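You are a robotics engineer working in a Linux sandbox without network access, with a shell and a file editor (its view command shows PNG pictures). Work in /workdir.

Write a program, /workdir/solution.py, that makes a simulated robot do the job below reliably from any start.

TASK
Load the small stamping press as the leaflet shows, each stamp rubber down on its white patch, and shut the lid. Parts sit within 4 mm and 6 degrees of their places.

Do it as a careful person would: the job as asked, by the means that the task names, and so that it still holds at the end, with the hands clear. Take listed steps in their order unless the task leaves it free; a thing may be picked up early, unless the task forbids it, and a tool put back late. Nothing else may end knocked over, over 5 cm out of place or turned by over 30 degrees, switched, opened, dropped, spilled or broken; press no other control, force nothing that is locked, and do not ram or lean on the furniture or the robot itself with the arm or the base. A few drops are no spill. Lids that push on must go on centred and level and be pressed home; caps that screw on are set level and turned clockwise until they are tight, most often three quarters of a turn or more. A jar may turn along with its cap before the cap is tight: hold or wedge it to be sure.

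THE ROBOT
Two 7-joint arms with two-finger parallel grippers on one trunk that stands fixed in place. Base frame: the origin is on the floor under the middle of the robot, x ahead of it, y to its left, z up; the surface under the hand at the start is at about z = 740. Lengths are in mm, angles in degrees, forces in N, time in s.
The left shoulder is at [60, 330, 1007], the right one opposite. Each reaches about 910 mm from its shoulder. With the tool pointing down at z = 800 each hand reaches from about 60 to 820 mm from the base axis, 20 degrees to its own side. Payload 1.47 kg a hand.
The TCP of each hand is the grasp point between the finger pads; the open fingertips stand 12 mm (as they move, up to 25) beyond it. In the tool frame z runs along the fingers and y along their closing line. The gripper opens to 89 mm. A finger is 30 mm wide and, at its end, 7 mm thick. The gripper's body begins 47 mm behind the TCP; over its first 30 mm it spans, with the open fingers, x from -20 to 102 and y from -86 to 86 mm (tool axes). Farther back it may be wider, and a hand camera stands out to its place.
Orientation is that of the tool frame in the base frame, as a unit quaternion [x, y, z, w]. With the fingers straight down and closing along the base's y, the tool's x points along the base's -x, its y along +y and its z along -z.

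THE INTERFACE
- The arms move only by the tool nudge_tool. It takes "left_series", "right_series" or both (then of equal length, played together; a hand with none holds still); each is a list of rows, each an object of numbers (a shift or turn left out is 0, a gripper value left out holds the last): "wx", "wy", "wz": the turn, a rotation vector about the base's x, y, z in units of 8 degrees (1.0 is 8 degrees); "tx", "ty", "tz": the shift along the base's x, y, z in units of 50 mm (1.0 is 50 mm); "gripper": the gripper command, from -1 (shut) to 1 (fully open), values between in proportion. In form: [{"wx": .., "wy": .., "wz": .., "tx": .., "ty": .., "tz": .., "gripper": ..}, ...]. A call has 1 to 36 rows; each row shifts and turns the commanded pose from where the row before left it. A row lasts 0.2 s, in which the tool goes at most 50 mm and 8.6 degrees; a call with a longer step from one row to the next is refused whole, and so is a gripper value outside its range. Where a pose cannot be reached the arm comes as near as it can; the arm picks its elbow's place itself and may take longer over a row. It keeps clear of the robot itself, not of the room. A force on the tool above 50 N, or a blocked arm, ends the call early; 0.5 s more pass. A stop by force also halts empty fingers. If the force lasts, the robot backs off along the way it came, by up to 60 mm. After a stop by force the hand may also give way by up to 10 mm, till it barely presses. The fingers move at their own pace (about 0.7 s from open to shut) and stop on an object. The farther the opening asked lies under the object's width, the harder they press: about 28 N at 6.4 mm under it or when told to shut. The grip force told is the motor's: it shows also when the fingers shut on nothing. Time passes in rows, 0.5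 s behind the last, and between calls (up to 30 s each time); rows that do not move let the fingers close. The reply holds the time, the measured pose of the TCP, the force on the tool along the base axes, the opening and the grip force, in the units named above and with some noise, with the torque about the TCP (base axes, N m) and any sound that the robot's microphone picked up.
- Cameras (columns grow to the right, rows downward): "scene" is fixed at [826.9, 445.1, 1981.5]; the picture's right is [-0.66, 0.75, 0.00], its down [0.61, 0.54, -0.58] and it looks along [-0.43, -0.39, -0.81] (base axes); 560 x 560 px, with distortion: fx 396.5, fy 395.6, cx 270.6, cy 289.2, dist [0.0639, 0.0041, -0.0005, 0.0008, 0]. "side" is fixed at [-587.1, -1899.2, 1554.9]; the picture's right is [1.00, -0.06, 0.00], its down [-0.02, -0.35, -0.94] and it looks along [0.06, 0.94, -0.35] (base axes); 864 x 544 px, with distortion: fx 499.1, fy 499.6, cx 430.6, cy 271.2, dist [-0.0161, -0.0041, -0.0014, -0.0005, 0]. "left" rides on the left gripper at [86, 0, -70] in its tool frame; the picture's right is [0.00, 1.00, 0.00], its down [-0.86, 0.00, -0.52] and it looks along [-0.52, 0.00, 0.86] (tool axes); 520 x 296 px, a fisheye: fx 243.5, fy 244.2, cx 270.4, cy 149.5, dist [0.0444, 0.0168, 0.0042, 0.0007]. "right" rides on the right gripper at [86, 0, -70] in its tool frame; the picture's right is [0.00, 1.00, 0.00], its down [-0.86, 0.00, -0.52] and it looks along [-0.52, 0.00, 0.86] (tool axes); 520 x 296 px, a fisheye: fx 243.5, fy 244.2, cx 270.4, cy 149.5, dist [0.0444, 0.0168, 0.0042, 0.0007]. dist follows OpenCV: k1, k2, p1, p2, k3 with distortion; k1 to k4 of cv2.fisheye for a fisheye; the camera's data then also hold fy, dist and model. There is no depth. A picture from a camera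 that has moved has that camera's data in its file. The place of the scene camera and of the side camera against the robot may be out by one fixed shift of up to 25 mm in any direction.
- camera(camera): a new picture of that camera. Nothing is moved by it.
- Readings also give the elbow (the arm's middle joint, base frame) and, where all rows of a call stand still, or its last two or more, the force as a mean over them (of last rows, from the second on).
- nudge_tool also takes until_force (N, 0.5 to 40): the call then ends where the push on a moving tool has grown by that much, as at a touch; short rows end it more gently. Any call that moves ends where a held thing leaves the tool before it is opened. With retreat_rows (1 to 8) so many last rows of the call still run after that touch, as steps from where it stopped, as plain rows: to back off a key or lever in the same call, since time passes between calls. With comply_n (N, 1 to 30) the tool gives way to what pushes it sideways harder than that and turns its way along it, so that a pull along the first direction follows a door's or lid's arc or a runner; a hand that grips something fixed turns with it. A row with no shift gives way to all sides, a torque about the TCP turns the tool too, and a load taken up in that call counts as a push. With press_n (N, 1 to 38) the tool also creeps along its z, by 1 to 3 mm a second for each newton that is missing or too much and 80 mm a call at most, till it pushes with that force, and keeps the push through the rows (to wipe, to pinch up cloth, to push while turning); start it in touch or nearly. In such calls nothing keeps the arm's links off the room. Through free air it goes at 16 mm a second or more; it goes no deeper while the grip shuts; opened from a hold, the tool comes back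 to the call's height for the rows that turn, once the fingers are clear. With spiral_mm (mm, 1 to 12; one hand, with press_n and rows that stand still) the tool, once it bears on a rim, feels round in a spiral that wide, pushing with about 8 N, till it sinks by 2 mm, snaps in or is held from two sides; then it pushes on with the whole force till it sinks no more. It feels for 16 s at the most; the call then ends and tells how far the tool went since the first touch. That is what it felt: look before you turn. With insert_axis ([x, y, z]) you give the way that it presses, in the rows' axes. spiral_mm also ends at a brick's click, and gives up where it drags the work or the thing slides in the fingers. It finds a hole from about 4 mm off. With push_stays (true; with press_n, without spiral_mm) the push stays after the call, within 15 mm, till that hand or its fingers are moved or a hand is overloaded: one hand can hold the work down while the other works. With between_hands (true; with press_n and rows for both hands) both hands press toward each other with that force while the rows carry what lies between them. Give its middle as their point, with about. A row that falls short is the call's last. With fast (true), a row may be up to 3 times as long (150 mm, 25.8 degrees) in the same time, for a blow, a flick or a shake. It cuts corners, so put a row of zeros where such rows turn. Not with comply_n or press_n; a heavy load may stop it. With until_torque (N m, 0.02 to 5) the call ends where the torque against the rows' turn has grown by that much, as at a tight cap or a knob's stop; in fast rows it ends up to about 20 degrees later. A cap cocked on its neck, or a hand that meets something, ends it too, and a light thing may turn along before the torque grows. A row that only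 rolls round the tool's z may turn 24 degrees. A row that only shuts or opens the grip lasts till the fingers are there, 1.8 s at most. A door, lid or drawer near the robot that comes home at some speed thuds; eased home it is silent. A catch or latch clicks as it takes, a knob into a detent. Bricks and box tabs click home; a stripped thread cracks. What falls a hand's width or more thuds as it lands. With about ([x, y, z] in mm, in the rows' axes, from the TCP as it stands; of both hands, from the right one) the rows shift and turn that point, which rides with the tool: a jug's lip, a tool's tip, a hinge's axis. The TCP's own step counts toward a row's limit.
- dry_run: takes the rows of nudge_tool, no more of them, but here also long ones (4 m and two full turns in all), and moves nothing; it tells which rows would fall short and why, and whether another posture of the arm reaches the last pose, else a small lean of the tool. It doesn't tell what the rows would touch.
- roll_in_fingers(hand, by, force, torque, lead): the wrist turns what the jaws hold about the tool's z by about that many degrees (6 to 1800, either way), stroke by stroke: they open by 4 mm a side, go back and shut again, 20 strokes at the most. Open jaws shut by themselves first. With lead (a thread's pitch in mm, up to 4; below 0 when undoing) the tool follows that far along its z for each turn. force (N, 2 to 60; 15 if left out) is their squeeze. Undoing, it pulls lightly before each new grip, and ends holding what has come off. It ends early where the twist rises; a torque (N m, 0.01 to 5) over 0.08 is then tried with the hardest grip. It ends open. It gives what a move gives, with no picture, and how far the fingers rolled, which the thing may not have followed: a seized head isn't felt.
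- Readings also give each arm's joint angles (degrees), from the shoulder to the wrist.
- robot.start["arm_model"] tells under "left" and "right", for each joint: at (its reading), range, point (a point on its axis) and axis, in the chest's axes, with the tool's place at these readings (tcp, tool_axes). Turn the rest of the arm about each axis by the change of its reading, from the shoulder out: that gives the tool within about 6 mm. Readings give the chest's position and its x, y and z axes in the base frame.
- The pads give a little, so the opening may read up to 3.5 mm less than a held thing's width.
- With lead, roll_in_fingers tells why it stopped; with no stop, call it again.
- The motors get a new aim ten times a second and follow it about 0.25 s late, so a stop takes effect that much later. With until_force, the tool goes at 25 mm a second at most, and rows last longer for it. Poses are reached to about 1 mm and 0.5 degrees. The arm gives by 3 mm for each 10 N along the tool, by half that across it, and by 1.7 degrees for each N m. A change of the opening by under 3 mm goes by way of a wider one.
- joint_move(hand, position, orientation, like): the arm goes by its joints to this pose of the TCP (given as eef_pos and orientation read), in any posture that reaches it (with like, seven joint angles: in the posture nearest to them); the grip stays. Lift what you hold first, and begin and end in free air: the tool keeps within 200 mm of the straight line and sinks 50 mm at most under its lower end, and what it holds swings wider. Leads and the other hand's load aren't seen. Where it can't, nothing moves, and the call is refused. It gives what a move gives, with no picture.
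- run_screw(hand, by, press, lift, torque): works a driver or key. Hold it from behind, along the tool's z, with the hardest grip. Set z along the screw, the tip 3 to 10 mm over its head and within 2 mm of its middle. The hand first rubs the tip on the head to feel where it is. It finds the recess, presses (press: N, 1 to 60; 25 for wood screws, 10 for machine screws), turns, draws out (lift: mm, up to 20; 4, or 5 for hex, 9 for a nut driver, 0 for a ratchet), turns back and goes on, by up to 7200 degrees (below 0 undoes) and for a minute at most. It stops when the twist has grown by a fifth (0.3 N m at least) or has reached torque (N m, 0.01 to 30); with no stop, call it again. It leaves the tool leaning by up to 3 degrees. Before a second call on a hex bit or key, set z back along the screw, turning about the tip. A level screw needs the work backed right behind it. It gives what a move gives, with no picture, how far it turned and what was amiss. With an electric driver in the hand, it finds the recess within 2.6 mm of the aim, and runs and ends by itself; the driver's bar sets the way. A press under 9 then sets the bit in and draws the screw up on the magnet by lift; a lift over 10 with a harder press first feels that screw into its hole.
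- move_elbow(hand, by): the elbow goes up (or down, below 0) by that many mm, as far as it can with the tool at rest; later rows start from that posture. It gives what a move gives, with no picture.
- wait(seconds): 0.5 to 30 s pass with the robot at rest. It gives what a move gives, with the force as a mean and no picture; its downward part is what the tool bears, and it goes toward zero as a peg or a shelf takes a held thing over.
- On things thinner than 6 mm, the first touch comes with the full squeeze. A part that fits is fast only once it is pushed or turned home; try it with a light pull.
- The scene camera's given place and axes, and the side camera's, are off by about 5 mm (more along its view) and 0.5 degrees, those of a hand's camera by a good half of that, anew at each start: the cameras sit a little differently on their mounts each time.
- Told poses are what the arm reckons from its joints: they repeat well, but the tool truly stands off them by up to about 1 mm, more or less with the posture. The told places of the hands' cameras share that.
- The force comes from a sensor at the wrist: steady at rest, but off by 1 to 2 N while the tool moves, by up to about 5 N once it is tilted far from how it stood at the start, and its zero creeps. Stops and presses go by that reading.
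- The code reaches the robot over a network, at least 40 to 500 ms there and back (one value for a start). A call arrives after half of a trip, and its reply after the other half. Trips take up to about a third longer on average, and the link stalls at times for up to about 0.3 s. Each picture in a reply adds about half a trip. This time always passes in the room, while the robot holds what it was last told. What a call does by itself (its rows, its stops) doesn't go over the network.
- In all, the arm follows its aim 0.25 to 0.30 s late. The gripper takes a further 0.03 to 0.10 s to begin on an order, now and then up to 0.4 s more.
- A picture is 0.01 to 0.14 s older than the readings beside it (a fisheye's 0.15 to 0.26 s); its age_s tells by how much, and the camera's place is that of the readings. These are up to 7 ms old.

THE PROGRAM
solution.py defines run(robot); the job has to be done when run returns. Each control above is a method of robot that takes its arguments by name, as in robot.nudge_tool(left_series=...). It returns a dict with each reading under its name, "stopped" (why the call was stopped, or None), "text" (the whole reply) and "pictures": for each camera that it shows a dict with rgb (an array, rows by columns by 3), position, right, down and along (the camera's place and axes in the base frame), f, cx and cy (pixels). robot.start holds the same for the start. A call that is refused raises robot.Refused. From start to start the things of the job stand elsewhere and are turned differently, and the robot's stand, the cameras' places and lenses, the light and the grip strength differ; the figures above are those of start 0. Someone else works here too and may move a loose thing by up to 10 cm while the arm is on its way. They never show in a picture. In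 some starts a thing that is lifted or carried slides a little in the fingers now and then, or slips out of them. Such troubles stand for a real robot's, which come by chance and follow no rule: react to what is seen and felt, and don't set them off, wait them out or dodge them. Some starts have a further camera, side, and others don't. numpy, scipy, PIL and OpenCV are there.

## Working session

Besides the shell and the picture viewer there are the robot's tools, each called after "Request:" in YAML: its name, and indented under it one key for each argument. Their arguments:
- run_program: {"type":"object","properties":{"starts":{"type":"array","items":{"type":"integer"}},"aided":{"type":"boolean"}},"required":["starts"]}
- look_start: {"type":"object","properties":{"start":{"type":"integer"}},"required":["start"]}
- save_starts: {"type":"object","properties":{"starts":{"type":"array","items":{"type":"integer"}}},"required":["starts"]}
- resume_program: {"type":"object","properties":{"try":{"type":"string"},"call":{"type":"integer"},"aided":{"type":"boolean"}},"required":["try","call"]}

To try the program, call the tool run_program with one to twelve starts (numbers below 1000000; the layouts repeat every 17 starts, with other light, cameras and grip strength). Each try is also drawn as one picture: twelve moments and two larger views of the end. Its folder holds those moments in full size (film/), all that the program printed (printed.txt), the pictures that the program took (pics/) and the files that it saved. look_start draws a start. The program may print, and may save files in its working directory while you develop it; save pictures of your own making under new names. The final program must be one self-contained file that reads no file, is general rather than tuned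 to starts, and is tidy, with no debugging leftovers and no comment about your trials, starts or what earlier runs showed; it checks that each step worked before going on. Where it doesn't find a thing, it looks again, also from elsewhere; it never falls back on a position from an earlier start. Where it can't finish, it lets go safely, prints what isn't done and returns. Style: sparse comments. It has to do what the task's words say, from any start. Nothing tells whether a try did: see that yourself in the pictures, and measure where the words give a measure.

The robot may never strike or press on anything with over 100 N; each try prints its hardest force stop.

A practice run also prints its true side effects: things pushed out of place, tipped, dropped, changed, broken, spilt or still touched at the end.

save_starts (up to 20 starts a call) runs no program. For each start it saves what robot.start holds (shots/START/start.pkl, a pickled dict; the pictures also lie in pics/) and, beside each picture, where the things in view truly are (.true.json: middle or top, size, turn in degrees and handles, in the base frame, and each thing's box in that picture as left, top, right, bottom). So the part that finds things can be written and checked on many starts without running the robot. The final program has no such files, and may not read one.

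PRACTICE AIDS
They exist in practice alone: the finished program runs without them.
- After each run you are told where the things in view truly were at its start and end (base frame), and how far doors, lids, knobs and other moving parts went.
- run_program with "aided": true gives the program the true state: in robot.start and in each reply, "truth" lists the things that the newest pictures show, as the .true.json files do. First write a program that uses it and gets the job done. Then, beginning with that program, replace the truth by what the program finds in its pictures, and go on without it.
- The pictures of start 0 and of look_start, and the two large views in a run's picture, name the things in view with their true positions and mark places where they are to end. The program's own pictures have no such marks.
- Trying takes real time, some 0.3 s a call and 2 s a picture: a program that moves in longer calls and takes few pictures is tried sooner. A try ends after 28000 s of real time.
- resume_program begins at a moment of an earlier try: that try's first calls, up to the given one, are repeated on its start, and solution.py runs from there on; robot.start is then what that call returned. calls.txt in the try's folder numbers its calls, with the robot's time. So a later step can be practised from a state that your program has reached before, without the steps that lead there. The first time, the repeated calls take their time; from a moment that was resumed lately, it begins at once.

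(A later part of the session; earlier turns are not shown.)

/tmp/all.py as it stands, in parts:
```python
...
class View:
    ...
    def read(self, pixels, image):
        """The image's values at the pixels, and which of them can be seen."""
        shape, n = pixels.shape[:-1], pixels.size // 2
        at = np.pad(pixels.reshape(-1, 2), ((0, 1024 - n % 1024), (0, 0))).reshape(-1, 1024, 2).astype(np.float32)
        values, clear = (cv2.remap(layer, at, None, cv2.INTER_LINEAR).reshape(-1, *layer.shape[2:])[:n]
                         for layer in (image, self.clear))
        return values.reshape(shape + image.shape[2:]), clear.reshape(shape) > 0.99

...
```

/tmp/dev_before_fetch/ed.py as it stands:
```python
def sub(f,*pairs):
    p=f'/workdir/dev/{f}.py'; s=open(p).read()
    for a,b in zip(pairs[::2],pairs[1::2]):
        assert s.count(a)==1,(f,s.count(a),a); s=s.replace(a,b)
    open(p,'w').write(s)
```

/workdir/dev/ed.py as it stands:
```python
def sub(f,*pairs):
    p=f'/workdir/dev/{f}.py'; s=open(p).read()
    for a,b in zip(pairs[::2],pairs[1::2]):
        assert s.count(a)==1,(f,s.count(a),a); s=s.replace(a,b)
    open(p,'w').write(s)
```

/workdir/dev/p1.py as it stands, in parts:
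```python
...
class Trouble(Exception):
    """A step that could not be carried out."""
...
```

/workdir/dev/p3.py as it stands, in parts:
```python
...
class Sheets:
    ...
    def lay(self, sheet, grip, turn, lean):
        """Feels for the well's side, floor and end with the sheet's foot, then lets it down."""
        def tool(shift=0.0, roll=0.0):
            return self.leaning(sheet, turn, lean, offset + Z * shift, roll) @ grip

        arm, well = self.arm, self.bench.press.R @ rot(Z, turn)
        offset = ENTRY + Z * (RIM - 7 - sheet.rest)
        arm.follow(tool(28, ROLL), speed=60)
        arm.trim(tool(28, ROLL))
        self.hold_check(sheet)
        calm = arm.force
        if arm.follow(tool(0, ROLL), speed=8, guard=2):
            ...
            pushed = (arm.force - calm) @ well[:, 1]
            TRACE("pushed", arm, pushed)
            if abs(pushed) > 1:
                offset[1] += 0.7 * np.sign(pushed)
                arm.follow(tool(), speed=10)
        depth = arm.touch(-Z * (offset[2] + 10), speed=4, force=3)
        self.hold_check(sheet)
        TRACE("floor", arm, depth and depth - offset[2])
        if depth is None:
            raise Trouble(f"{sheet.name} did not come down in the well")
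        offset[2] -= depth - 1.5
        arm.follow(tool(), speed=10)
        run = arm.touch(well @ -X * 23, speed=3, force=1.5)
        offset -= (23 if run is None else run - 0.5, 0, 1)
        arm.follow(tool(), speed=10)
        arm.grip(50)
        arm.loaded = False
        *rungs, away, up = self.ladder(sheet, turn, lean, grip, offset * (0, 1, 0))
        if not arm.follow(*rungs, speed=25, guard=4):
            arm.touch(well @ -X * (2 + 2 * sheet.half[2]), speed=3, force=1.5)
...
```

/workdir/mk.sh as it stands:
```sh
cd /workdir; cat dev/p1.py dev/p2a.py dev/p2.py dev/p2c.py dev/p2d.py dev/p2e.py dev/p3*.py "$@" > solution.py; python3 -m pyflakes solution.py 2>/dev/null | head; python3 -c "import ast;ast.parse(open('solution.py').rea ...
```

```bash
cd /workdir && for d in runs/037* runs/036*; do echo $d $(grep -E " (floor|side|ladder) " $d/trace.txt | awk '{print $2,$3}' | grep -v "ladder r" | tr '\n' ' ') $(grep " card " $d/trace.txt | head -1 | cut -c1-40); done 2>/dev/null
```

```text
runs/037_start100 side 12.6 floor -0.23 ladder 14.1 side 11.7 floor 1.7 ladder 1.7 side 12.7 floor 2.9 ladder 20.0 336 card [-17.7 -16.3 0. ] 0.12 r o88
runs/037_start101 side 14.2 floor -0.53 ladder 17.3 side 13.5 floor 2.3 ladder 2.1 side 12.9 floor -1.2 ladder 9.6 332 card [-18.2 -16. -0. ] 0.15 r o88
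runs/037_start102 side 12.8 floor 0.37 ladder 7.0 side 11.7 floor 0.73 ladder 19.1 side 13.0 floor 3.4 ladder 4.9 458 card [-17.6 -16.6 -0. ] 0.05 r o88
runs/037_start103 side 13.8 floor 0.37 ladder 15.4 side 9.4 floor -1.5 ladder 2.8 side 13.1 floor 2.7 ladder 21.2 336 card [-17.8 -15.4 -0. ] 0.06 r o88
runs/037_start104
runs/037_start105 side 12.6 floor 0.17 ladder 1.1 side 12.7 floor 0.83 ladder 19.2 side 12.3 floor 3.0 ladder 22.5 380 card [-17.6 -15.3 -0. ] -0.03 r o8
runs/037_start106 side 15.0 floor -0.63 ladder 18.1 side 14.3 floor 2.8 ladder 21.8 side 14.5 floor 1.4 ladder 19.6 356 card [-17.7 -17.2 -0. ] 0.18 r o88
runs/037_start107 side 13.7 floor 0.87 ladder 2.5 side 10.3 floor -0.57 ladder 1.5 side 14.5 floor 3.5 ladder 22.7 376 card [-18.3 -18.2 -0. ] 0.17 r o88
runs/037_start108 side 15.7 floor -1.3 ladder 17.2 side 11.7 floor 0.63 ladder 5.3 side 15.1 floor 2.3 ladder 19.8 365 card [-17.8 -16.7 0. ] 0.18 r o88
runs/037_start109 side 15.1 floor 0.17 ladder 8.4 side 12.1 floor 1.6 ladder 2.2 side 14.6 floor 3.4 ladder 20.8 432 card [-17.9 -16. -0. ] 0.17 r o88
runs/037_start95 side 12.7 floor -1.0 ladder 15.8 side 12.4 floor 2.1 ladder 4.0 side 12.9 floor 0.66 ladder 19.4 316 card [-18. -16. 0.] 0.19 r o88.8
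runs/037_start99 side 13.2 floor 0.17 ladder 17.4 side 11.4 floor -2.8 ladder 11.2 side 13.8 floor 2.7 ladder 22.5 347 card [-17.9 -16.6 -0. ] 0.06 r o88
runs/036_start86 side 11.0 floor -6.5 ladder 1.3 side 11.6 floor 2.4 ladder 3.0 side 12.0 floor 1.5 ladder 20.9 329 card [-17.9 -15.2 -0. ] 0.10 r o88
runs/036_start87 side 12.3 floor 1.1 ladder 17.5 side 11.8 floor 1.2 ladder 19.8 side 12.8 floor 1.7 ladder 20.7 396 card [-17.8 -15.4 0. ] 0.15 r o88
runs/036_start88 side 14.2 floor -0.62 ladder 17.4 side 13.1 floor 1.7 ladder 2.5 side 15.4 floor 3.5 ladder 22.3 349 card [-17.6 -16. -0. ] 0.02 r o88
runs/036_start89 side 13.3 floor -0.03 ladder 2.3 side 13.3 floor -2.6 ladder 2.7 side 13.7 floor 2.5 ladder 20.1 400 card [-17.6 -17.2 -0. ] 0.19 r o88
runs/036_start91 side 14.2 floor 0.27 ladder 5.4 side 12.6 floor 1.8 ladder 20.6 side 12.8 floor 4.4 ladder 22.3 354 card [-17.8 -15.5 0. ] 0.12 r o88
runs/036_start92 side 13.8 floor 0.47 ladder -0.08 side 12.2 floor 1.3 ladder 2.2 side 14.3 floor 2.9 ladder 20.7 437 card [-17.9 -16.1 -0. ] 0.13 r o88
runs/036_start93 side 12.3 floor 1.3 ladder 1.7 side 12.0 floor 3.0 ladder 3.4 side 12.5 floor 3.9 ladder 8.7 408 card [-17.8 -15. -0. ] 0.09 r o88
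runs/036_start94 side 13.3 floor 0.57 ladder 17.7 side 12.3 floor 1.8 ladder 1.8 side 14.3 floor 3.3 ladder 21.9 349 card [-18.4 -16.7 -0. ] 0.19 r o88
runs/036_start95 side 11.7 floor -1.7 ladder 4.1
runs/036_start96 side 14.3 floor -0.32 ladder 13.8 side 14.7 floor 1.9 ladder 3.1 side 13.8 floor 2.5 ladder 20.5 391 card [-17.8 -15.5 -0. ] 0.22 r o88
runs/036_start97 side 9.1 floor -1.5 ladder 16.3 side 12.5 floor 2.7 ladder 22.6 side 13.6 floor 1.2 ladder 19.5 375 card [-17.9 -15.8 0. ] 0.22 r o88
runs/036_start98 side 13.7 floor -0.13 ladder 9.9 side 11.9 floor 3.0 ladder 2.0 side 12.1 floor 1.5 ladder 19.3 320 card [-17.9 -15.1 -0. ] 0.02 r o88
```

```bash
cd /workdir && python3 - <<'E'
exec(open('dev/ed.py').read())
sub('p3','''        if depth is None:
            raise Trouble(f"{sheet.name} did not come down in the well")
        offset[2] -= depth - 1.5
''','''        offset[2] -= (offset[2] if depth is None else depth) - 1.5
''','''        """Feels for the well's side, floor and end with the sheet's foot, then lets it down."""
''','''        """Feels for the well's side, floor and end with the sheet's foot, then lets it down.
        A thin sheet may give way in the fingers unfelt; the picture's measures hold then."""
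''')
E
sh mk.sh dev/x3.py
```

```text
(no output)
```

Request:
run_program:
  starts: [1008,200,201,202,203,204,205,206,207,208,209,210]
  aided: true

```text
start 1008: the program ran to its end; ended at 1142 s after 772 calls; force stops 0; side effects: none; picture: runs/049_start1008/film.png
truly, at the start (base frame, mm): small stamping press middle [678.0, -73.0, 749.0], turned -90.0 degrees; daisy rubber stamp middle [745.0, 262.0, 752.0], turned 90.0 degrees; butterfly rubber stamp middle [745.0, 198.0, 752.0], turned 90.0 degrees; star rubber stamp middle [746.0, 134.0, 752.0], turned 90.0 degrees; leaf rubber stamp middle [678.0, 270.0, 752.0], turned 90.0 degrees; heart rubber stamp middle [677.0, 222.0, 752.0], turned 90.0 degrees; greeting rubber stamp middle [678.0, 148.0, 752.0], turned 90.0 degrees; teal magnet middle [707.0, 355.0, 744.0], turned -148.0 degrees; teal magnet middle [523.0, 306.0, 744.0], turned -122.0 degrees; teal magnet middle [800.0, 170.0, 746.0], turned -96.0 degrees; teal magnet middle [552.0, 90.0, 751.0], turned 95.0 degrees; lilac card panel middle [639.0, -412.0, 803.0], turned -78.0 degrees; magnetic grid sheet middle [648.0, -451.0, 820.0], turned -78.0 degrees; thick foam pad middle [657.0, -490.0, 820.0], turned 102.0 degrees; stamp board middle [660.0, 200.0, 744.0], turned -90.0 degrees; small press lid middle [678.0, -262.0, 760.0], turned to 178.0 degrees (shut 0.0, open 178.0)
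truly, at the end (base frame, mm): small stamping press middle [677.0, -73.0, 749.0], turned -90.0 degrees; daisy rubber stamp middle [702.0, -31.0, 754.0], turned 93.0 degrees; butterfly rubber stamp middle [714.0, -80.0, 754.0], turned 75.0 degrees; star rubber stamp middle [665.0, -82.0, 754.0], turned 90.0 degrees; leaf rubber stamp middle [644.0, -15.0, 754.0], turned 110.0 degrees; heart rubber stamp middle [643.0, -51.0, 754.0], turned 89.0 degrees; greeting rubber stamp middle [600.0, -53.0, 754.0], turned 90.0 degrees; teal magnet middle [747.0, -26.0, 753.0], turned 90.0 degrees; teal magnet middle [747.0, -79.0, 753.0], turned 90.0 degrees; teal magnet middle [615.0, -115.0, 753.0], turned -180.0 degrees; teal magnet middle [705.0, -115.0, 753.0], turned -180.0 degrees; lilac card panel middle [659.0, -51.0, 750.0], turned -90.0 degrees; magnetic grid sheet middle [678.0, -69.0, 749.0], turned -90.0 degrees; thick foam pad middle [678.0, -69.0, 746.0], turned -90.0 degrees; small press lid middle [677.0, -68.0, 761.0], turned to -0.2 degrees (shut 0.0, open 178.0); press leaflet middle [905.0, -85.0, 873.0], turned -90.0 degrees
truly, parts that move: small press lid turns from 0 (shut) to 178 (open) degrees: 178 at the start, -0.2 to 178 on the way, -0.2 at the end; brown carton left bottom flap turns from 90 (shut) to 0 (open) degrees: 0 at the start, 0 to 0 on the way, 0 at the end; brown carton front bottom flap turns from 90 (shut) to 0 (open) degrees: 0 at the start, 0 to 0 on the way, 0 at the end; brown carton left wall turns from 90 (shut) to 0 (open) degrees: 2 at the start, 2 to 2 on the way, 2 at the end
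The press is loaded and shut.
fo1.1 gr1.1 li0.5 te1.2 te1.8 te1.1 te1.1 st1.2 bu1.0 da1.5/y3 gr1.1 le1.7 he0.6 lid[-0.2] 412miss

start 200: the program ran to its end; ended at 1139 s after 718 calls; force stops 0; side effects: none; picture: runs/049_start200/film.png
truly, at the start (base frame, mm): small stamping press middle [589.0, -37.0, 749.0], turned 122.0 degrees; daisy rubber stamp middle [695.0, 362.0, 752.0], turned 90.0 degrees; butterfly rubber stamp middle [695.0, 298.0, 752.0], turned 90.0 degrees; star rubber stamp middle [696.0, 234.0, 752.0], turned 90.0 degrees; leaf rubber stamp middle [628.0, 370.0, 752.0], turned 90.0 degrees; heart rubber stamp middle [627.0, 322.0, 752.0], turned 90.0 degrees; greeting rubber stamp middle [628.0, 248.0, 752.0], turned 90.0 degrees; teal magnet middle [706.0, 423.0, 746.0], turned -171.0 degrees; teal magnet middle [385.0, 242.0, 744.0], turned -19.0 degrees; teal magnet middle [475.0, 304.0, 744.0], turned -86.0 degrees; teal magnet middle [606.0, 445.0, 744.0], turned 50.0 degrees; lilac card panel middle [646.0, -293.0, 803.0], turned -102.0 degrees; magnetic grid sheet middle [637.0, -332.0, 820.0], turned -102.0 degrees; thick foam pad middle [629.0, -372.0, 820.0], turned 78.0 degrees; small press lid middle [488.0, 124.0, 760.0], turned to 178.0 degrees (shut 0.0, open 178.0); sheet holder middle [637.0, -332.0, 756.0], turned -102.0 degrees
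truly, at the end (base frame, mm): small stamping press middle [589.0, -37.0, 749.0], turned 122.0 degrees; daisy rubber stamp middle [590.0, -87.0, 754.0], turned -57.0 degrees; butterfly rubber stamp middle [553.0, -50.0, 754.0], turned -72.0 degrees; star rubber stamp middle [594.0, -22.0, 754.0], turned -58.0 degrees; leaf rubber stamp middle [647.0, -67.0, 754.0], turned -36.0 degrees; heart rubber stamp middle [630.0, -37.0, 754.0], turned -57.0 degrees; greeting rubber stamp middle [663.0, -13.0, 754.0], turned -58.0 degrees; teal magnet middle [619.0, 31.0, 753.0], turned -148.0 degrees; teal magnet middle [543.0, -16.0, 753.0], turned 33.0 degrees; teal magnet middle [525.0, -68.0, 753.0], turned -58.0 degrees; teal magnet middle [555.0, -113.0, 753.0], turned 122.0 degrees; lilac card panel middle [615.0, -45.0, 750.0], turned 122.0 degrees; magnetic grid sheet middle [590.0, -40.0, 749.0], turned 122.0 degrees; thick foam pad middle [590.0, -41.0, 746.0], turned 122.0 degrees; small press lid middle [591.0, -41.0, 761.0], turned to -0.2 degrees (shut 0.0, open 178.0); press leaflet middle [852.0, 1.0, 873.0], turned -89.0 degrees
truly, parts that move: small press lid turns from 0 (shut) to 178 (open) degrees: 178 at the start, -0.2 to 178 on the way, -0.2 at the end
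The press is loaded and shut.
fo1.3 gr0.9 li0.9 te1.3 te1.7 te1.1 te1.5 st0.7 bu0.4 da1.4 gr1.0 le0.9 he0.8 lid[-0.2] 453miss 474miss 1003lost 1006miss

start 201: the program ran to its end; ended at 1516 s after 742 calls; force stops 0; side effects: none; picture: runs/049_start201/film.png
truly, at the start (base frame, mm): small stamping press middle [517.0, -57.0, 749.0], turned 106.0 degrees; daisy rubber stamp middle [695.0, 362.0, 752.0], turned 90.0 degrees; butterfly rubber stamp middle [695.0, 298.0, 752.0], turned 90.0 degrees; star rubber stamp middle [696.0, 234.0, 752.0], turned 90.0 degrees; leaf rubber stamp middle [628.0, 370.0, 752.0], turned 90.0 degrees; heart rubber stamp middle [627.0, 322.0, 752.0], turned 90.0 degrees; greeting rubber stamp middle [628.0, 248.0, 752.0], turned 90.0 degrees; teal magnet middle [432.0, 222.0, 744.0], turned 162.0 degrees; teal magnet middle [757.0, 316.0, 744.0], turned -126.0 degrees; teal magnet middle [552.0, 287.0, 752.0], turned -168.0 degrees; teal magnet middle [489.0, 284.0, 752.0], turned 50.0 degrees; lilac card panel middle [579.0, -277.0, 803.0], turned -90.0 degrees; magnetic grid sheet middle [578.0, -317.0, 820.0], turned -90.0 degrees; thick foam pad middle [578.0, -357.0, 820.0], turned 90.0 degrees; sheet holder middle [578.0, -317.0, 756.0], turned -90.0 degrees; small press lid middle [464.0, 125.0, 760.0], turned to 178.0 degrees (shut 0.0, open 178.0)
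truly, at the end (base frame, mm): small stamping press middle [517.0, -57.0, 749.0], turned 106.0 degrees; daisy rubber stamp middle [506.0, -106.0, 754.0], turned -74.0 degrees; butterfly rubber stamp middle [479.0, -59.0, 754.0], turned -89.0 degrees; star rubber stamp middle [527.0, -44.0, 754.0], turned -74.0 degrees; leaf rubber stamp middle [565.0, -102.0, 754.0], turned -54.0 degrees; heart rubber stamp middle [556.0, -69.0, 754.0], turned -74.0 degrees; greeting rubber stamp middle [595.0, -55.0, 754.0], turned -74.0 degrees; teal magnet middle [566.0, 1.0, 753.0], turned -164.0 degrees; teal magnet middle [462.0, -121.0, 753.0], turned -74.0 degrees; teal magnet middle [480.0, -24.0, 753.0], turned -164.0 degrees; teal magnet middle [448.0, -68.0, 753.0], turned 106.0 degrees; lilac card panel middle [540.0, -72.0, 750.0], turned 106.0 degrees; magnetic grid sheet middle [517.0, -60.0, 749.0], turned 106.0 degrees; thick foam pad middle [518.0, -61.0, 746.0], turned 106.0 degrees; small press lid middle [518.0, -61.0, 761.0], turned to -0.2 degrees (shut 0.0, open 178.0); sheet holder middle [578.0, -317.0, 756.0], turned -90.0 degrees
truly, parts that move: small press lid turns from 0 (shut) to 178 (open) degrees: 178 at the start, -0.2 to 178 on the way, -0.2 at the end
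The press is loaded and shut.
fo0.6 gr1.0 li0.8 te1.7 te0.9 te0.6 te1.0 st0.5 bu0.6 da1.0 gr0.8 le0.4 he0.4 lid[-0.2] 486miss

start 202: the program ran to its end; ended at 1604 s after 887 calls; force stops 0; side effects: none; picture: runs/049_start202/film.png
truly, at the start (base frame, mm): small stamping press middle [562.0, -157.0, 749.0], turned 82.0 degrees; daisy rubber stamp middle [695.0, 262.0, 752.0], turned 90.0 degrees; butterfly rubber stamp middle [695.0, 198.0, 752.0], turned 90.0 degrees; star rubber stamp middle [696.0, 134.0, 752.0], turned 90.0 degrees; leaf rubber stamp middle [628.0, 270.0, 752.0], turned 90.0 degrees; heart rubber stamp middle [627.0, 222.0, 752.0], turned 90.0 degrees; greeting rubber stamp middle [628.0, 148.0, 752.0], turned 90.0 degrees; teal magnet middle [801.0, 213.0, 744.0], turned -4.0 degrees; teal magnet middle [538.0, 250.0, 752.0], turned -36.0 degrees; teal magnet middle [698.0, 320.0, 749.0], turned -60.0 degrees; teal magnet middle [467.0, 241.0, 746.0], turned -100.0 degrees; lilac card panel middle [596.0, -393.0, 803.0], turned -81.0 degrees; magnetic grid sheet middle [602.0, -433.0, 820.0], turned -81.0 degrees; thick foam pad middle [608.0, -472.0, 820.0], turned 99.0 degrees; sheet holder middle [602.0, -433.0, 756.0], turned -81.0 degrees; small press lid middle [589.0, 31.0, 760.0], turned to 178.0 degrees (shut 0.0, open 178.0)
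truly, at the end (base frame, mm): small stamping press middle [562.0, -156.0, 749.0], turned 82.0 degrees; daisy rubber stamp middle [532.0, -196.0, 754.0], turned -97.0 degrees; butterfly rubber stamp middle [525.0, -145.0, 754.0], turned -113.0 degrees; star rubber stamp middle [575.0, -149.0, 754.0], turned -97.0 degrees; leaf rubber stamp middle [587.0, -217.0, 754.0], turned -77.0 degrees; heart rubber stamp middle [592.0, -184.0, 754.0], turned -97.0 degrees; greeting rubber stamp middle [635.0, -186.0, 754.0], turned -97.0 degrees; teal magnet middle [540.0, -111.0, 753.0], turned -7.0 degrees; teal magnet middle [494.0, -140.0, 753.0], turned -97.0 degrees; teal magnet middle [487.0, -193.0, 753.0], turned -98.0 degrees; teal magnet middle [631.0, -123.0, 753.0], turned 173.0 degrees; lilac card panel middle [577.0, -180.0, 750.0], turned 82.0 degrees; magnetic grid sheet middle [562.0, -159.0, 749.0], turned 82.0 degrees; thick foam pad middle [562.0, -159.0, 746.0], turned 83.0 degrees; small press lid middle [561.0, -161.0, 761.0], turned to -0.2 degrees (shut 0.0, open 178.0); press leaflet middle [860.0, -81.0, 873.0], turned -93.0 degrees
truly, parts that move: small press lid turns from 0 (shut) to 178 (open) degrees: 178 at the start, -0.2 to 178 on the way, -0.2 at the end
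The press is loaded and shut.
fo0.6 gr0.6 li0.4 te1.4 te0.6 te0.7 te1.3 st1.5 bu1.9 da0.4 gr1.2 le1.5 he1.9 lid[-0.2] 497miss 519miss

start 203: the program ran to its end; ended at 8 s after 6 calls; force stops 0; side effects: none; picture: runs/049_start203/film.png
truly, at the start (base frame, mm): small stamping press middle [448.0, -65.0, 749.0], turned 74.0 degrees; daisy rubber stamp middle [695.0, 312.0, 752.0], turned 90.0 degrees; butterfly rubber stamp middle [695.0, 248.0, 752.0], turned 90.0 degrees; star rubber stamp middle [697.0, 184.0, 752.0], turned 90.0 degrees; leaf rubber stamp middle [628.0, 320.0, 752.0], turned 90.0 degrees; heart rubber stamp middle [628.0, 272.0, 752.0], turned 90.0 degrees; greeting rubber stamp middle [628.0, 198.0, 752.0], turned 90.0 degrees; teal magnet middle [594.0, 246.0, 752.0], turned -94.0 degrees; teal magnet middle [645.0, -36.0, 744.0], turned -112.0 degrees; teal magnet middle [540.0, 395.0, 744.0], turned -12.0 degrees; teal magnet middle [637.0, 136.0, 749.0], turned -156.0 degrees; lilac card panel middle [620.0, -346.0, 803.0], turned -95.0 degrees; magnetic grid sheet middle [616.0, -386.0, 820.0], turned -95.0 degrees; thick foam pad middle [613.0, -426.0, 820.0], turned 85.0 degrees; stamp board middle [610.0, 250.0, 744.0], turned -90.0 degrees; teal napkin middle [617.0, 512.0, 762.0], its own corners [[526.0, 575.0, 783.0], [540.0, 447.0, 744.0], [700.0, 453.0, 744.0], [675.0, 573.0, 744.0]], 29% lying open
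truly, at the end (base frame, mm): small stamping press middle [448.0, -65.0, 749.0], turned 74.0 degrees; daisy rubber stamp middle [695.0, 312.0, 752.0], turned 90.0 degrees; butterfly rubber stamp middle [695.0, 248.0, 752.0], turned 90.0 degrees; star rubber stamp middle [697.0, 184.0, 752.0], turned 90.0 degrees; leaf rubber stamp middle [628.0, 320.0, 752.0], turned 90.0 degrees; heart rubber stamp middle [628.0, 272.0, 752.0], turned 90.0 degrees; greeting rubber stamp middle [628.0, 198.0, 752.0], turned 90.0 degrees; teal magnet middle [594.0, 246.0, 752.0], turned -94.0 degrees; teal magnet middle [645.0, -36.0, 744.0], turned -112.0 degrees; teal magnet middle [540.0, 395.0, 744.0], turned -12.0 degrees; teal magnet middle [637.0, 136.0, 749.0], turned -156.0 degrees; lilac card panel middle [620.0, -346.0, 803.0], turned -95.0 degrees; magnetic grid sheet middle [616.0, -386.0, 820.0], turned -95.0 degrees; thick foam pad middle [613.0, -426.0, 820.0], turned 85.0 degrees; teal napkin middle [617.0, 512.0, 762.0], its own corners [[526.0, 575.0, 783.0], [540.0, 447.0, 744.0], [700.0, 453.0, 744.0], [675.0, 573.0, 744.0]], 29% lying open; stamp board middle [610.0, 250.0, 744.0], turned -90.0 degrees
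Not done: opening the lid, foam pad, grid sheet, card, magnets, stamps, shutting the lid (the left arm was stopped on its way: stopped (left hand): the arm was blocked; the commanded pose is now the measured one).

start 204: the program ran to its end; ended at 1163 s after 699 calls; force stops 0; side effects: none; picture: runs/049_start204/film.png
truly, at the start (base frame, mm): small stamping press middle [484.0, 15.0, 749.0], turned 122.0 degrees; daisy rubber stamp middle [695.0, 362.0, 752.0], turned 90.0 degrees; butterfly rubber stamp middle [695.0, 298.0, 752.0], turned 90.0 degrees; star rubber stamp middle [696.0, 234.0, 752.0], turned 90.0 degrees; leaf rubber stamp middle [628.0, 370.0, 752.0], turned 90.0 degrees; heart rubber stamp middle [627.0, 322.0, 752.0], turned 90.0 degrees; greeting rubber stamp middle [628.0, 248.0, 752.0], turned 90.0 degrees; teal magnet middle [599.0, 461.0, 744.0], turned -16.0 degrees; teal magnet middle [710.0, 146.0, 744.0], turned -157.0 degrees; teal magnet middle [531.0, 410.0, 751.0], turned 55.0 degrees; teal magnet middle [775.0, 287.0, 744.0], turned -21.0 degrees; lilac card panel middle [619.0, -277.0, 803.0], turned -98.0 degrees; magnetic grid sheet middle [613.0, -316.0, 820.0], turned -98.0 degrees; thick foam pad middle [608.0, -356.0, 820.0], turned 82.0 degrees; small press lid middle [384.0, 176.0, 760.0], turned to 178.0 degrees (shut 0.0, open 178.0); sheet holder middle [613.0, -316.0, 756.0], turned -98.0 degrees
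truly, at the end (base frame, mm): small stamping press middle [484.0, 15.0, 749.0], turned 122.0 degrees; daisy rubber stamp middle [487.0, -35.0, 754.0], turned -58.0 degrees; butterfly rubber stamp middle [449.0, 2.0, 754.0], turned -73.0 degrees; star rubber stamp middle [492.0, 31.0, 754.0], turned -58.0 degrees; leaf rubber stamp middle [543.0, -15.0, 754.0], turned -38.0 degrees; heart rubber stamp middle [526.0, 15.0, 754.0], turned -58.0 degrees; greeting rubber stamp middle [560.0, 39.0, 754.0], turned -58.0 degrees; teal magnet middle [421.0, -14.0, 753.0], turned -58.0 degrees; teal magnet middle [439.0, 37.0, 753.0], turned -148.0 degrees; teal magnet middle [516.0, 84.0, 753.0], turned 32.0 degrees; teal magnet middle [449.0, -60.0, 753.0], turned -58.0 degrees; lilac card panel middle [511.0, 6.0, 750.0], turned 122.0 degrees; magnetic grid sheet middle [486.0, 12.0, 749.0], turned 122.0 degrees; thick foam pad middle [487.0, 12.0, 746.0], turned 122.0 degrees; small press lid middle [487.0, 11.0, 761.0], turned to -0.2 degrees (shut 0.0, open 178.0); stamp board middle [610.0, 300.0, 744.0], turned -90.0 degrees
truly, parts that move: small press lid turns from 0 (shut) to 178 (open) degrees: 178 at the start, -0.2 to 178 on the way, -0.2 at the end
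The press is loaded and shut.
fo1.2 gr0.2 li0.4 te2.2 te1.1 te1.0 te0.7 st2.5 bu0.9 da1.0 gr1.0 le0.6 he1.5 lid[-0.2] 626miss 974miss

start 205: the program ran to its end; ended at 978 s after 594 calls; force stops 0; side effects: none; picture: runs/049_start205/film.png
truly, at the start (base frame, mm): small stamping press middle [651.0, 10.0, 749.0], turned 151.0 degrees; daisy rubber stamp middle [745.0, 362.0, 752.0], turned 90.0 degrees; butterfly rubber stamp middle [745.0, 298.0, 752.0], turned 90.0 degrees; star rubber stamp middle [746.0, 234.0, 752.0], turned 90.0 degrees; leaf rubber stamp middle [678.0, 370.0, 752.0], turned 90.0 degrees; heart rubber stamp middle [677.0, 322.0, 752.0], turned 90.0 degrees; greeting rubber stamp middle [678.0, 248.0, 752.0], turned 90.0 degrees; teal magnet middle [695.0, 438.0, 744.0], turned -176.0 degrees; teal magnet middle [804.0, 289.0, 744.0], turned 93.0 degrees; teal magnet middle [511.0, 318.0, 744.0], turned 170.0 degrees; teal magnet middle [562.0, 440.0, 744.0], turned -29.0 degrees; lilac card panel middle [636.0, -300.0, 803.0], turned -86.0 degrees; magnetic grid sheet middle [639.0, -340.0, 820.0], turned -86.0 degrees; thick foam pad middle [642.0, -380.0, 820.0], turned 94.0 degrees; small press lid middle [486.0, 103.0, 760.0], turned to 178.0 degrees (shut 0.0, open 178.0)
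truly, at the end (base frame, mm): small stamping press middle [651.0, 10.0, 749.0], turned 151.0 degrees; daisy rubber stamp middle [676.0, -32.0, 754.0], turned -29.0 degrees; butterfly rubber stamp middle [625.0, -19.0, 754.0], turned -44.0 degrees; star rubber stamp middle [649.0, 26.0, 754.0], turned -29.0 degrees; leaf rubber stamp middle [717.0, 12.0, 754.0], turned -9.0 degrees; heart rubber stamp middle [687.0, 29.0, 754.0], turned -29.0 degrees; greeting rubber stamp middle [705.0, 67.0, 754.0], turned -29.0 degrees; teal magnet middle [645.0, 85.0, 753.0], turned -119.0 degrees; teal magnet middle [601.0, 7.0, 753.0], turned 61.0 degrees; teal magnet middle [610.0, -47.0, 753.0], turned 151.0 degrees; teal magnet middle [659.0, -74.0, 753.0], turned -29.0 degrees; lilac card panel middle [678.0, 15.0, 750.0], turned 151.0 degrees; magnetic grid sheet middle [654.0, 8.0, 749.0], turned 151.0 degrees; thick foam pad middle [654.0, 8.0, 746.0], turned 151.0 degrees; small press lid middle [655.0, 8.0, 761.0], turned to -0.2 degrees (shut 0.0, open 178.0); press leaflet middle [905.0, 15.0, 873.0], turned -90.0 degrees
truly, parts that move: small press lid turns from 0 (shut) to 178 (open) degrees: 178 at the start, -0.2 to 178 on the way, -0.2 at the end
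The press is loaded and shut.
fo0.3 gr0.3 li0.6 te0.8 te0.9 te0.7 te0.8 st0.4 bu0.9 da1.0 gr0.4 le0.4 he0.5 lid[-0.2]

start 206: the program ran to its end; ended at 1259 s after 713 calls; force stops 0; side effects: none; picture: runs/049_start206/film.png
truly, at the start (base frame, mm): small stamping press middle [616.0, -41.0, 749.0], turned 89.0 degrees; daisy rubber stamp middle [695.0, 362.0, 752.0], turned 90.0 degrees; butterfly rubber stamp middle [695.0, 298.0, 752.0], turned 90.0 degrees; star rubber stamp middle [696.0, 234.0, 752.0], turned 90.0 degrees; leaf rubber stamp middle [628.0, 370.0, 752.0], turned 90.0 degrees; heart rubber stamp middle [627.0, 322.0, 752.0], turned 90.0 degrees; greeting rubber stamp middle [628.0, 248.0, 752.0], turned 90.0 degrees; teal magnet middle [712.0, 426.0, 744.0], turned -147.0 degrees; teal magnet middle [764.0, 394.0, 744.0], turned 95.0 degrees; teal magnet middle [779.0, 452.0, 744.0], turned -35.0 degrees; teal magnet middle [459.0, 56.0, 744.0], turned 54.0 degrees; lilac card panel middle [601.0, -278.0, 803.0], turned -108.0 degrees; magnetic grid sheet middle [589.0, -317.0, 820.0], turned -108.0 degrees; thick foam pad middle [577.0, -355.0, 820.0], turned 72.0 degrees; sheet holder middle [589.0, -317.0, 756.0], turned -108.0 degrees; small press lid middle [619.0, 148.0, 760.0], turned to 178.0 degrees (shut 0.0, open 178.0)
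truly, at the end (base frame, mm): small stamping press middle [615.0, -41.0, 749.0], turned 89.0 degrees; daisy rubber stamp middle [590.0, -85.0, 754.0], turned -90.0 degrees; butterfly rubber stamp middle [578.0, -33.0, 754.0], turned -105.0 degrees; star rubber stamp middle [627.0, -32.0, 754.0], turned -91.0 degrees; leaf rubber stamp middle [648.0, -99.0, 754.0], turned -70.0 degrees; heart rubber stamp middle [650.0, -65.0, 754.0], turned -90.0 degrees; greeting rubber stamp middle [691.0, -62.0, 754.0], turned -91.0 degrees; teal magnet middle [545.0, -88.0, 753.0], turned -91.0 degrees; teal magnet middle [544.0, -34.0, 753.0], turned 90.0 degrees; teal magnet middle [587.0, 1.0, 753.0], turned 0.0 degrees; teal magnet middle [679.0, 0.0, 753.0], turned 0.0 degrees; lilac card panel middle [633.0, -63.0, 750.0], turned 89.0 degrees; magnetic grid sheet middle [614.0, -45.0, 749.0], turned 89.0 degrees; thick foam pad middle [615.0, -45.0, 746.0], turned 89.0 degrees; small press lid middle [615.0, -46.0, 761.0], turned to -0.2 degrees (shut 0.0, open 178.0); press leaflet middle [850.0, 46.0, 873.0], turned -90.0 degrees
truly, parts that move: small press lid turns from 0 (shut) to 178 (open) degrees: 178 at the start, -0.2 to 178 on the way, -0.2 at the end
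The press is loaded and shut.
fo0.5 gr1.1 li0.4 te0.7 te2.3 te1.4 te0.7 st1.1 bu0.4 da1.0 gr1.2 le1.2 he1.6 lid[-0.2] 427miss

start 207: the program ran to its end; ended at 1055 s after 633 calls; force stops 0; side effects: none; picture: runs/049_start207/film.png
truly, at the start (base frame, mm): small stamping press middle [501.0, -25.0, 749.0], turned 129.0 degrees; daisy rubber stamp middle [695.0, 362.0, 752.0], turned 90.0 degrees; butterfly rubber stamp middle [695.0, 298.0, 752.0], turned 90.0 degrees; star rubber stamp middle [697.0, 234.0, 752.0], turned 90.0 degrees; leaf rubber stamp middle [628.0, 370.0, 752.0], turned 90.0 degrees; heart rubber stamp middle [628.0, 322.0, 752.0], turned 90.0 degrees; greeting rubber stamp middle [628.0, 248.0, 752.0], turned 90.0 degrees; teal magnet middle [472.0, 434.0, 744.0], turned 150.0 degrees; teal magnet middle [580.0, 421.0, 744.0], turned -23.0 degrees; teal magnet middle [698.0, 106.0, 744.0], turned -117.0 degrees; teal magnet middle [438.0, 375.0, 744.0], turned -105.0 degrees; lilac card panel middle [581.0, -286.0, 803.0], turned -93.0 degrees; magnetic grid sheet middle [579.0, -326.0, 820.0], turned -93.0 degrees; thick foam pad middle [577.0, -366.0, 820.0], turned 87.0 degrees; small press lid middle [382.0, 122.0, 760.0], turned to 178.0 degrees (shut 0.0, open 178.0); stamp board middle [610.0, 300.0, 744.0], turned -90.0 degrees
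truly, at the end (base frame, mm): small stamping press middle [501.0, -25.0, 749.0], turned 129.0 degrees; daisy rubber stamp middle [510.0, -74.0, 754.0], turned -50.0 degrees; butterfly rubber stamp middle [467.0, -42.0, 754.0], turned -66.0 degrees; star rubber stamp middle [504.0, -10.0, 754.0], turned -51.0 degrees; leaf rubber stamp middle [563.0, -49.0, 754.0], turned -30.0 degrees; heart rubber stamp middle [541.0, -21.0, 754.0], turned -50.0 degrees; greeting rubber stamp middle [573.0, 7.0, 754.0], turned -51.0 degrees; teal magnet middle [442.0, -62.0, 753.0], turned 129.0 degrees; teal magnet middle [476.0, -105.0, 753.0], turned -52.0 degrees; teal magnet middle [523.0, 46.0, 753.0], turned -141.0 degrees; teal magnet middle [453.0, -10.0, 753.0], turned -141.0 degrees; lilac card panel middle [528.0, -31.0, 750.0], turned 129.0 degrees; magnetic grid sheet middle [502.0, -28.0, 749.0], turned 129.0 degrees; thick foam pad middle [502.0, -28.0, 746.0], turned 129.0 degrees; small press lid middle [504.0, -29.0, 761.0], turned to -0.2 degrees (shut 0.0, open 178.0); sheet holder middle [579.0, -326.0, 756.0], turned -93.0 degrees
truly, parts that move: small press lid turns from 0 (shut) to 178 (open) degrees: 178 at the start, -0.2 to 178 on the way, -0.2 at the end
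The press is loaded and shut.
fo1.2 gr1.2 li0.7 te1.0 te0.7 te1.1 te1.4 st1.1 bu0.4 da1.0 gr0.9 le1.0 he0.8 lid[-0.2] 132slid 325slid 423miss

start 208: the program ran to its end; ended at 1065 s after 672 calls; force stops 0; side effects: none; picture: runs/049_start208/film.png
truly, at the start (base frame, mm): small stamping press middle [579.0, -95.0, 749.0], turned 160.0 degrees; daisy rubber stamp middle [745.0, 262.0, 752.0], turned 90.0 degrees; butterfly rubber stamp middle [745.0, 198.0, 752.0], turned 90.0 degrees; star rubber stamp middle [746.0, 134.0, 752.0], turned 90.0 degrees; leaf rubber stamp middle [678.0, 270.0, 752.0], turned 90.0 degrees; heart rubber stamp middle [677.0, 222.0, 752.0], turned 90.0 degrees; greeting rubber stamp middle [678.0, 148.0, 752.0], turned 90.0 degrees; teal magnet middle [490.0, 216.0, 744.0], turned -36.0 degrees; teal magnet middle [818.0, 175.0, 744.0], turned -98.0 degrees; teal magnet middle [596.0, 347.0, 744.0], turned -79.0 degrees; teal magnet middle [520.0, 339.0, 744.0], turned -15.0 degrees; lilac card panel middle [698.0, -392.0, 803.0], turned -96.0 degrees; magnetic grid sheet middle [693.0, -432.0, 820.0], turned -96.0 degrees; thick foam pad middle [689.0, -472.0, 820.0], turned 84.0 degrees; small press lid middle [400.0, -31.0, 760.0], turned to 178.0 degrees (shut 0.0, open 178.0); stamp board middle [660.0, 200.0, 744.0], turned -90.0 degrees
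truly, at the end (base frame, mm): small stamping press middle [579.0, -95.0, 749.0], turned 160.0 degrees; daisy rubber stamp middle [611.0, -134.0, 754.0], turned -20.0 degrees; butterfly rubber stamp middle [558.0, -127.0, 754.0], turned -35.0 degrees; star rubber stamp middle [573.0, -79.0, 754.0], turned -19.0 degrees; leaf rubber stamp middle [643.0, -82.0, 754.0], turned 1.0 degrees; heart rubber stamp middle [611.0, -71.0, 754.0], turned -19.0 degrees; greeting rubber stamp middle [622.0, -30.0, 754.0], turned -20.0 degrees; teal magnet middle [599.0, -176.0, 753.0], turned -20.0 degrees; teal magnet middle [548.0, -158.0, 753.0], turned 160.0 degrees; teal magnet middle [561.0, -22.0, 753.0], turned -110.0 degrees; teal magnet middle [530.0, -107.0, 753.0], turned 70.0 degrees; lilac card panel middle [605.0, -86.0, 750.0], turned 160.0 degrees; magnetic grid sheet middle [581.0, -97.0, 749.0], turned 160.0 degrees; thick foam pad middle [583.0, -96.0, 746.0], turned 160.0 degrees; small press lid middle [583.0, -97.0, 761.0], turned to -0.2 degrees (shut 0.0, open 178.0); press leaflet middle [911.0, -90.0, 873.0], turned -88.0 degrees
truly, parts that move: small press lid turns from 0 (shut) to 178 (open) degrees: 178 at the start, -0.2 to 178 on the way, -0.2 at the end
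The press is loaded and shut.
fo0.7 gr1.5 li0.8 te1.6 te1.0 te1.0 te0.4 st1.3 bu1.2 da1.6 gr0.9 le0.8 he1.0 lid[-0.2] 679miss

start 209: the program ran to its end; ended at 1167 s after 765 calls; force stops 0; side effects: none; picture: runs/049_start209/film.png
truly, at the start (base frame, mm): small stamping press middle [678.0, -73.0, 749.0], turned -90.0 degrees; daisy rubber stamp middle [745.0, 262.0, 752.0], turned 90.0 degrees; butterfly rubber stamp middle [745.0, 198.0, 752.0], turned 90.0 degrees; star rubber stamp middle [746.0, 134.0, 752.0], turned 90.0 degrees; leaf rubber stamp middle [678.0, 270.0, 752.0], turned 90.0 degrees; heart rubber stamp middle [677.0, 222.0, 752.0], turned 90.0 degrees; greeting rubber stamp middle [678.0, 148.0, 752.0], turned 90.0 degrees; teal magnet middle [707.0, 355.0, 744.0], turned -148.0 degrees; teal magnet middle [523.0, 306.0, 744.0], turned -122.0 degrees; teal magnet middle [800.0, 170.0, 746.0], turned -96.0 degrees; teal magnet middle [552.0, 90.0, 751.0], turned 95.0 degrees; lilac card panel middle [639.0, -412.0, 803.0], turned -78.0 degrees; magnetic grid sheet middle [648.0, -451.0, 820.0], turned -78.0 degrees; thick foam pad middle [657.0, -490.0, 820.0], turned 102.0 degrees; stamp board middle [660.0, 200.0, 744.0], turned -90.0 degrees; teal napkin middle [667.0, 462.0, 762.0], its own corners [[576.0, 526.0, 783.0], [590.0, 397.0, 744.0], [749.0, 404.0, 744.0], [724.0, 523.0, 744.0]], 29% lying open
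truly, at the end (base frame, mm): small stamping press middle [676.0, -73.0, 749.0], turned -90.0 degrees; daisy rubber stamp middle [701.0, -30.0, 754.0], turned 90.0 degrees; butterfly rubber stamp middle [713.0, -79.0, 754.0], turned 75.0 degrees; star rubber stamp middle [663.0, -83.0, 754.0], turned 90.0 degrees; leaf rubber stamp middle [643.0, -16.0, 754.0], turned 110.0 degrees; heart rubber stamp middle [642.0, -50.0, 754.0], turned 90.0 degrees; greeting rubber stamp middle [600.0, -53.0, 754.0], turned 89.0 degrees; teal magnet middle [746.0, -24.0, 753.0], turned 91.0 degrees; teal magnet middle [745.0, -80.0, 753.0], turned 90.0 degrees; teal magnet middle [614.0, -114.0, 753.0], turned 0.0 degrees; teal magnet middle [704.0, -115.0, 753.0], turned 180.0 degrees; lilac card panel middle [658.0, -51.0, 750.0], turned -90.0 degrees; magnetic grid sheet middle [677.0, -69.0, 749.0], turned -90.0 degrees; thick foam pad middle [677.0, -70.0, 746.0], turned -90.0 degrees; small press lid middle [676.0, -68.0, 761.0], turned to -0.2 degrees (shut 0.0, open 178.0); press leaflet middle [905.0, -85.0, 873.0], turned -90.0 degrees
truly, parts that move: small press lid turns from 0 (shut) to 178 (open) degrees: 178 at the start, -0.3 to 178 on the way, -0.2 at the end
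The press is loaded and shut.
fo1.1 gr1.1 li0.6 te1.7 te0.4 te1.1 te1.2 st0.4 bu1.8 da0.9 gr1.2 le1.3 he0.9 lid[-0.2] 401miss

start 210: the program ran to its end; ended at 1303 s after 668 calls; force stops 0; side effects: none; picture: runs/049_start210/film.png
truly, at the start (base frame, mm): small stamping press middle [550.0, -2.0, 749.0], turned 92.0 degrees; daisy rubber stamp middle [745.0, 412.0, 752.0], turned 90.0 degrees; butterfly rubber stamp middle [745.0, 348.0, 752.0], turned 90.0 degrees; star rubber stamp middle [747.0, 284.0, 752.0], turned 90.0 degrees; leaf rubber stamp middle [678.0, 420.0, 752.0], turned 90.0 degrees; heart rubber stamp middle [678.0, 372.0, 752.0], turned 90.0 degrees; greeting rubber stamp middle [678.0, 298.0, 752.0], turned 90.0 degrees; teal magnet middle [619.0, 321.0, 752.0], turned -139.0 degrees; teal magnet middle [682.0, 517.0, 744.0], turned -50.0 degrees; teal magnet middle [581.0, 487.0, 744.0], turned 111.0 degrees; teal magnet middle [699.0, 99.0, 744.0], turned 105.0 degrees; lilac card panel middle [611.0, -245.0, 803.0], turned -67.0 degrees; magnetic grid sheet middle [626.0, -282.0, 820.0], turned -67.0 degrees; thick foam pad middle [642.0, -319.0, 820.0], turned 113.0 degrees; small press lid middle [544.0, 188.0, 760.0], turned to 178.0 degrees (shut 0.0, open 178.0); sheet holder middle [626.0, -282.0, 756.0], turned -67.0 degrees
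truly, at the end (base frame, mm): small stamping press middle [550.0, -2.0, 749.0], turned 93.0 degrees; daisy rubber stamp middle [527.0, -45.0, 754.0], turned -88.0 degrees; butterfly rubber stamp middle [512.0, 5.0, 754.0], turned -102.0 degrees; star rubber stamp middle [563.0, 10.0, 754.0], turned -87.0 degrees; leaf rubber stamp middle [585.0, -57.0, 754.0], turned -67.0 degrees; heart rubber stamp middle [585.0, -21.0, 754.0], turned -87.0 degrees; greeting rubber stamp middle [627.0, -16.0, 754.0], turned -87.0 degrees; teal magnet middle [521.0, 40.0, 753.0], turned -177.0 degrees; teal magnet middle [610.0, 44.0, 753.0], turned 3.0 degrees; teal magnet middle [478.0, 3.0, 753.0], turned 93.0 degrees; teal magnet middle [483.0, -51.0, 753.0], turned 93.0 degrees; lilac card panel middle [569.0, -21.0, 750.0], turned 93.0 degrees; magnetic grid sheet middle [550.0, -5.0, 749.0], turned 92.0 degrees; thick foam pad middle [550.0, -5.0, 746.0], turned 93.0 degrees; small press lid middle [550.0, -6.0, 761.0], turned to -0.2 degrees (shut 0.0, open 178.0); sheet holder middle [626.0, -283.0, 756.0], turned -67.0 degrees
truly, parts that move: small press lid turns from 0 (shut) to 178 (open) degrees: 178 at the start, -0.2 to 178 on the way, -0.2 at the end
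The press is loaded and shut.
fo0.5 gr0.5 li1.5 te2.2 te3.0 te2.0 te1.4 st1.7 bu1.2 da1.8 gr1.3 le1.9 he1.6 lid[-0.2] 918miss
```

```bash
cd /workdir && cat runs/049_start203/calls.txt runs/049_start203/trace.txt; ls runs/049_start203/pics runs/049_start203/film
```

```text
1 0.1 s camera
2 0.3 s camera
3 1.6 s joint_move
4 3.3 s joint_move
5 6.7 s joint_move
6 7.8 s joint_move
3 NOTE joint_move the left forearm leant on something, up to 46 N
3 STOP joint_move stopped (left hand): the arm was blocked; the commanded pose is now the measured one
7 NOTE joint_move the left forearm leant on something, up to 10 N
8 NOTE joint_move the left forearm leant on something, up to 22 N
8 STOP joint_move stopped (left hand): the arm was blocked; the commanded pose is now the measured one
END 
runs/049_start203/film:
00_0s.png
01_0s.png
02_0s.png
03_7s.png
04_7s.png
05_7s.png
06_7s.png
07_7s.png
08_7s.png
09_8s.png
10_8s.png
11_8s.png

runs/049_start203/pics:
000_left.json
000_left.png
000_right.json
000_right.png
000_scene.json
000_scene.png
000_side.json
000_side.png
001_left.json
001_left.png
002_right.json
002_right.png
```

View /workdir/runs/049_start203/film.png

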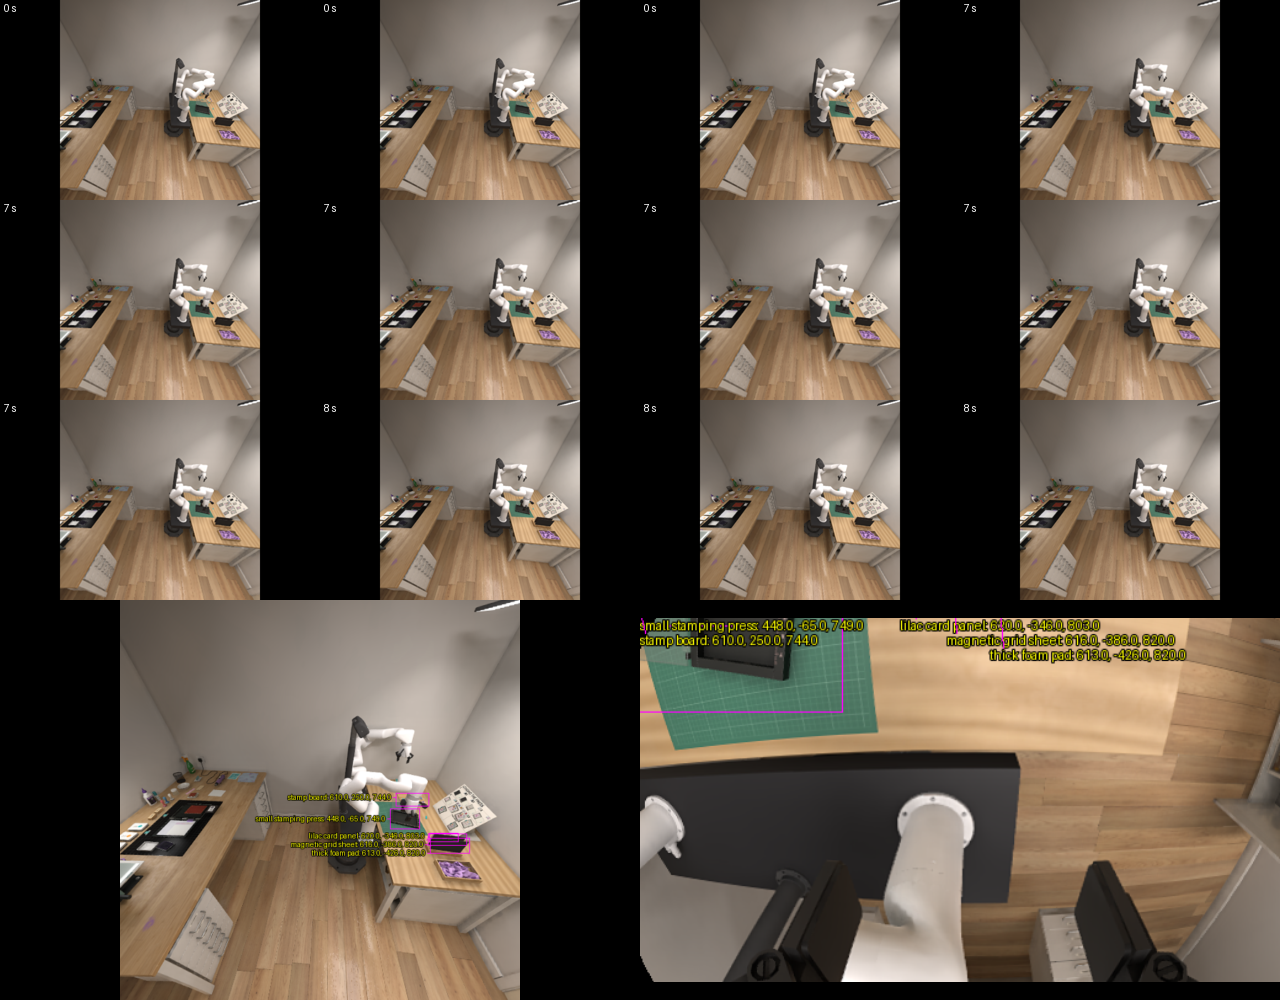

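Request:
save_starts:
  starts: [203]

```text
shots/203: start.pkl, pics/000_scene.true.json, pics/000_right.true.json, pics/000_left.true.json, pics/000_side.true.json
```

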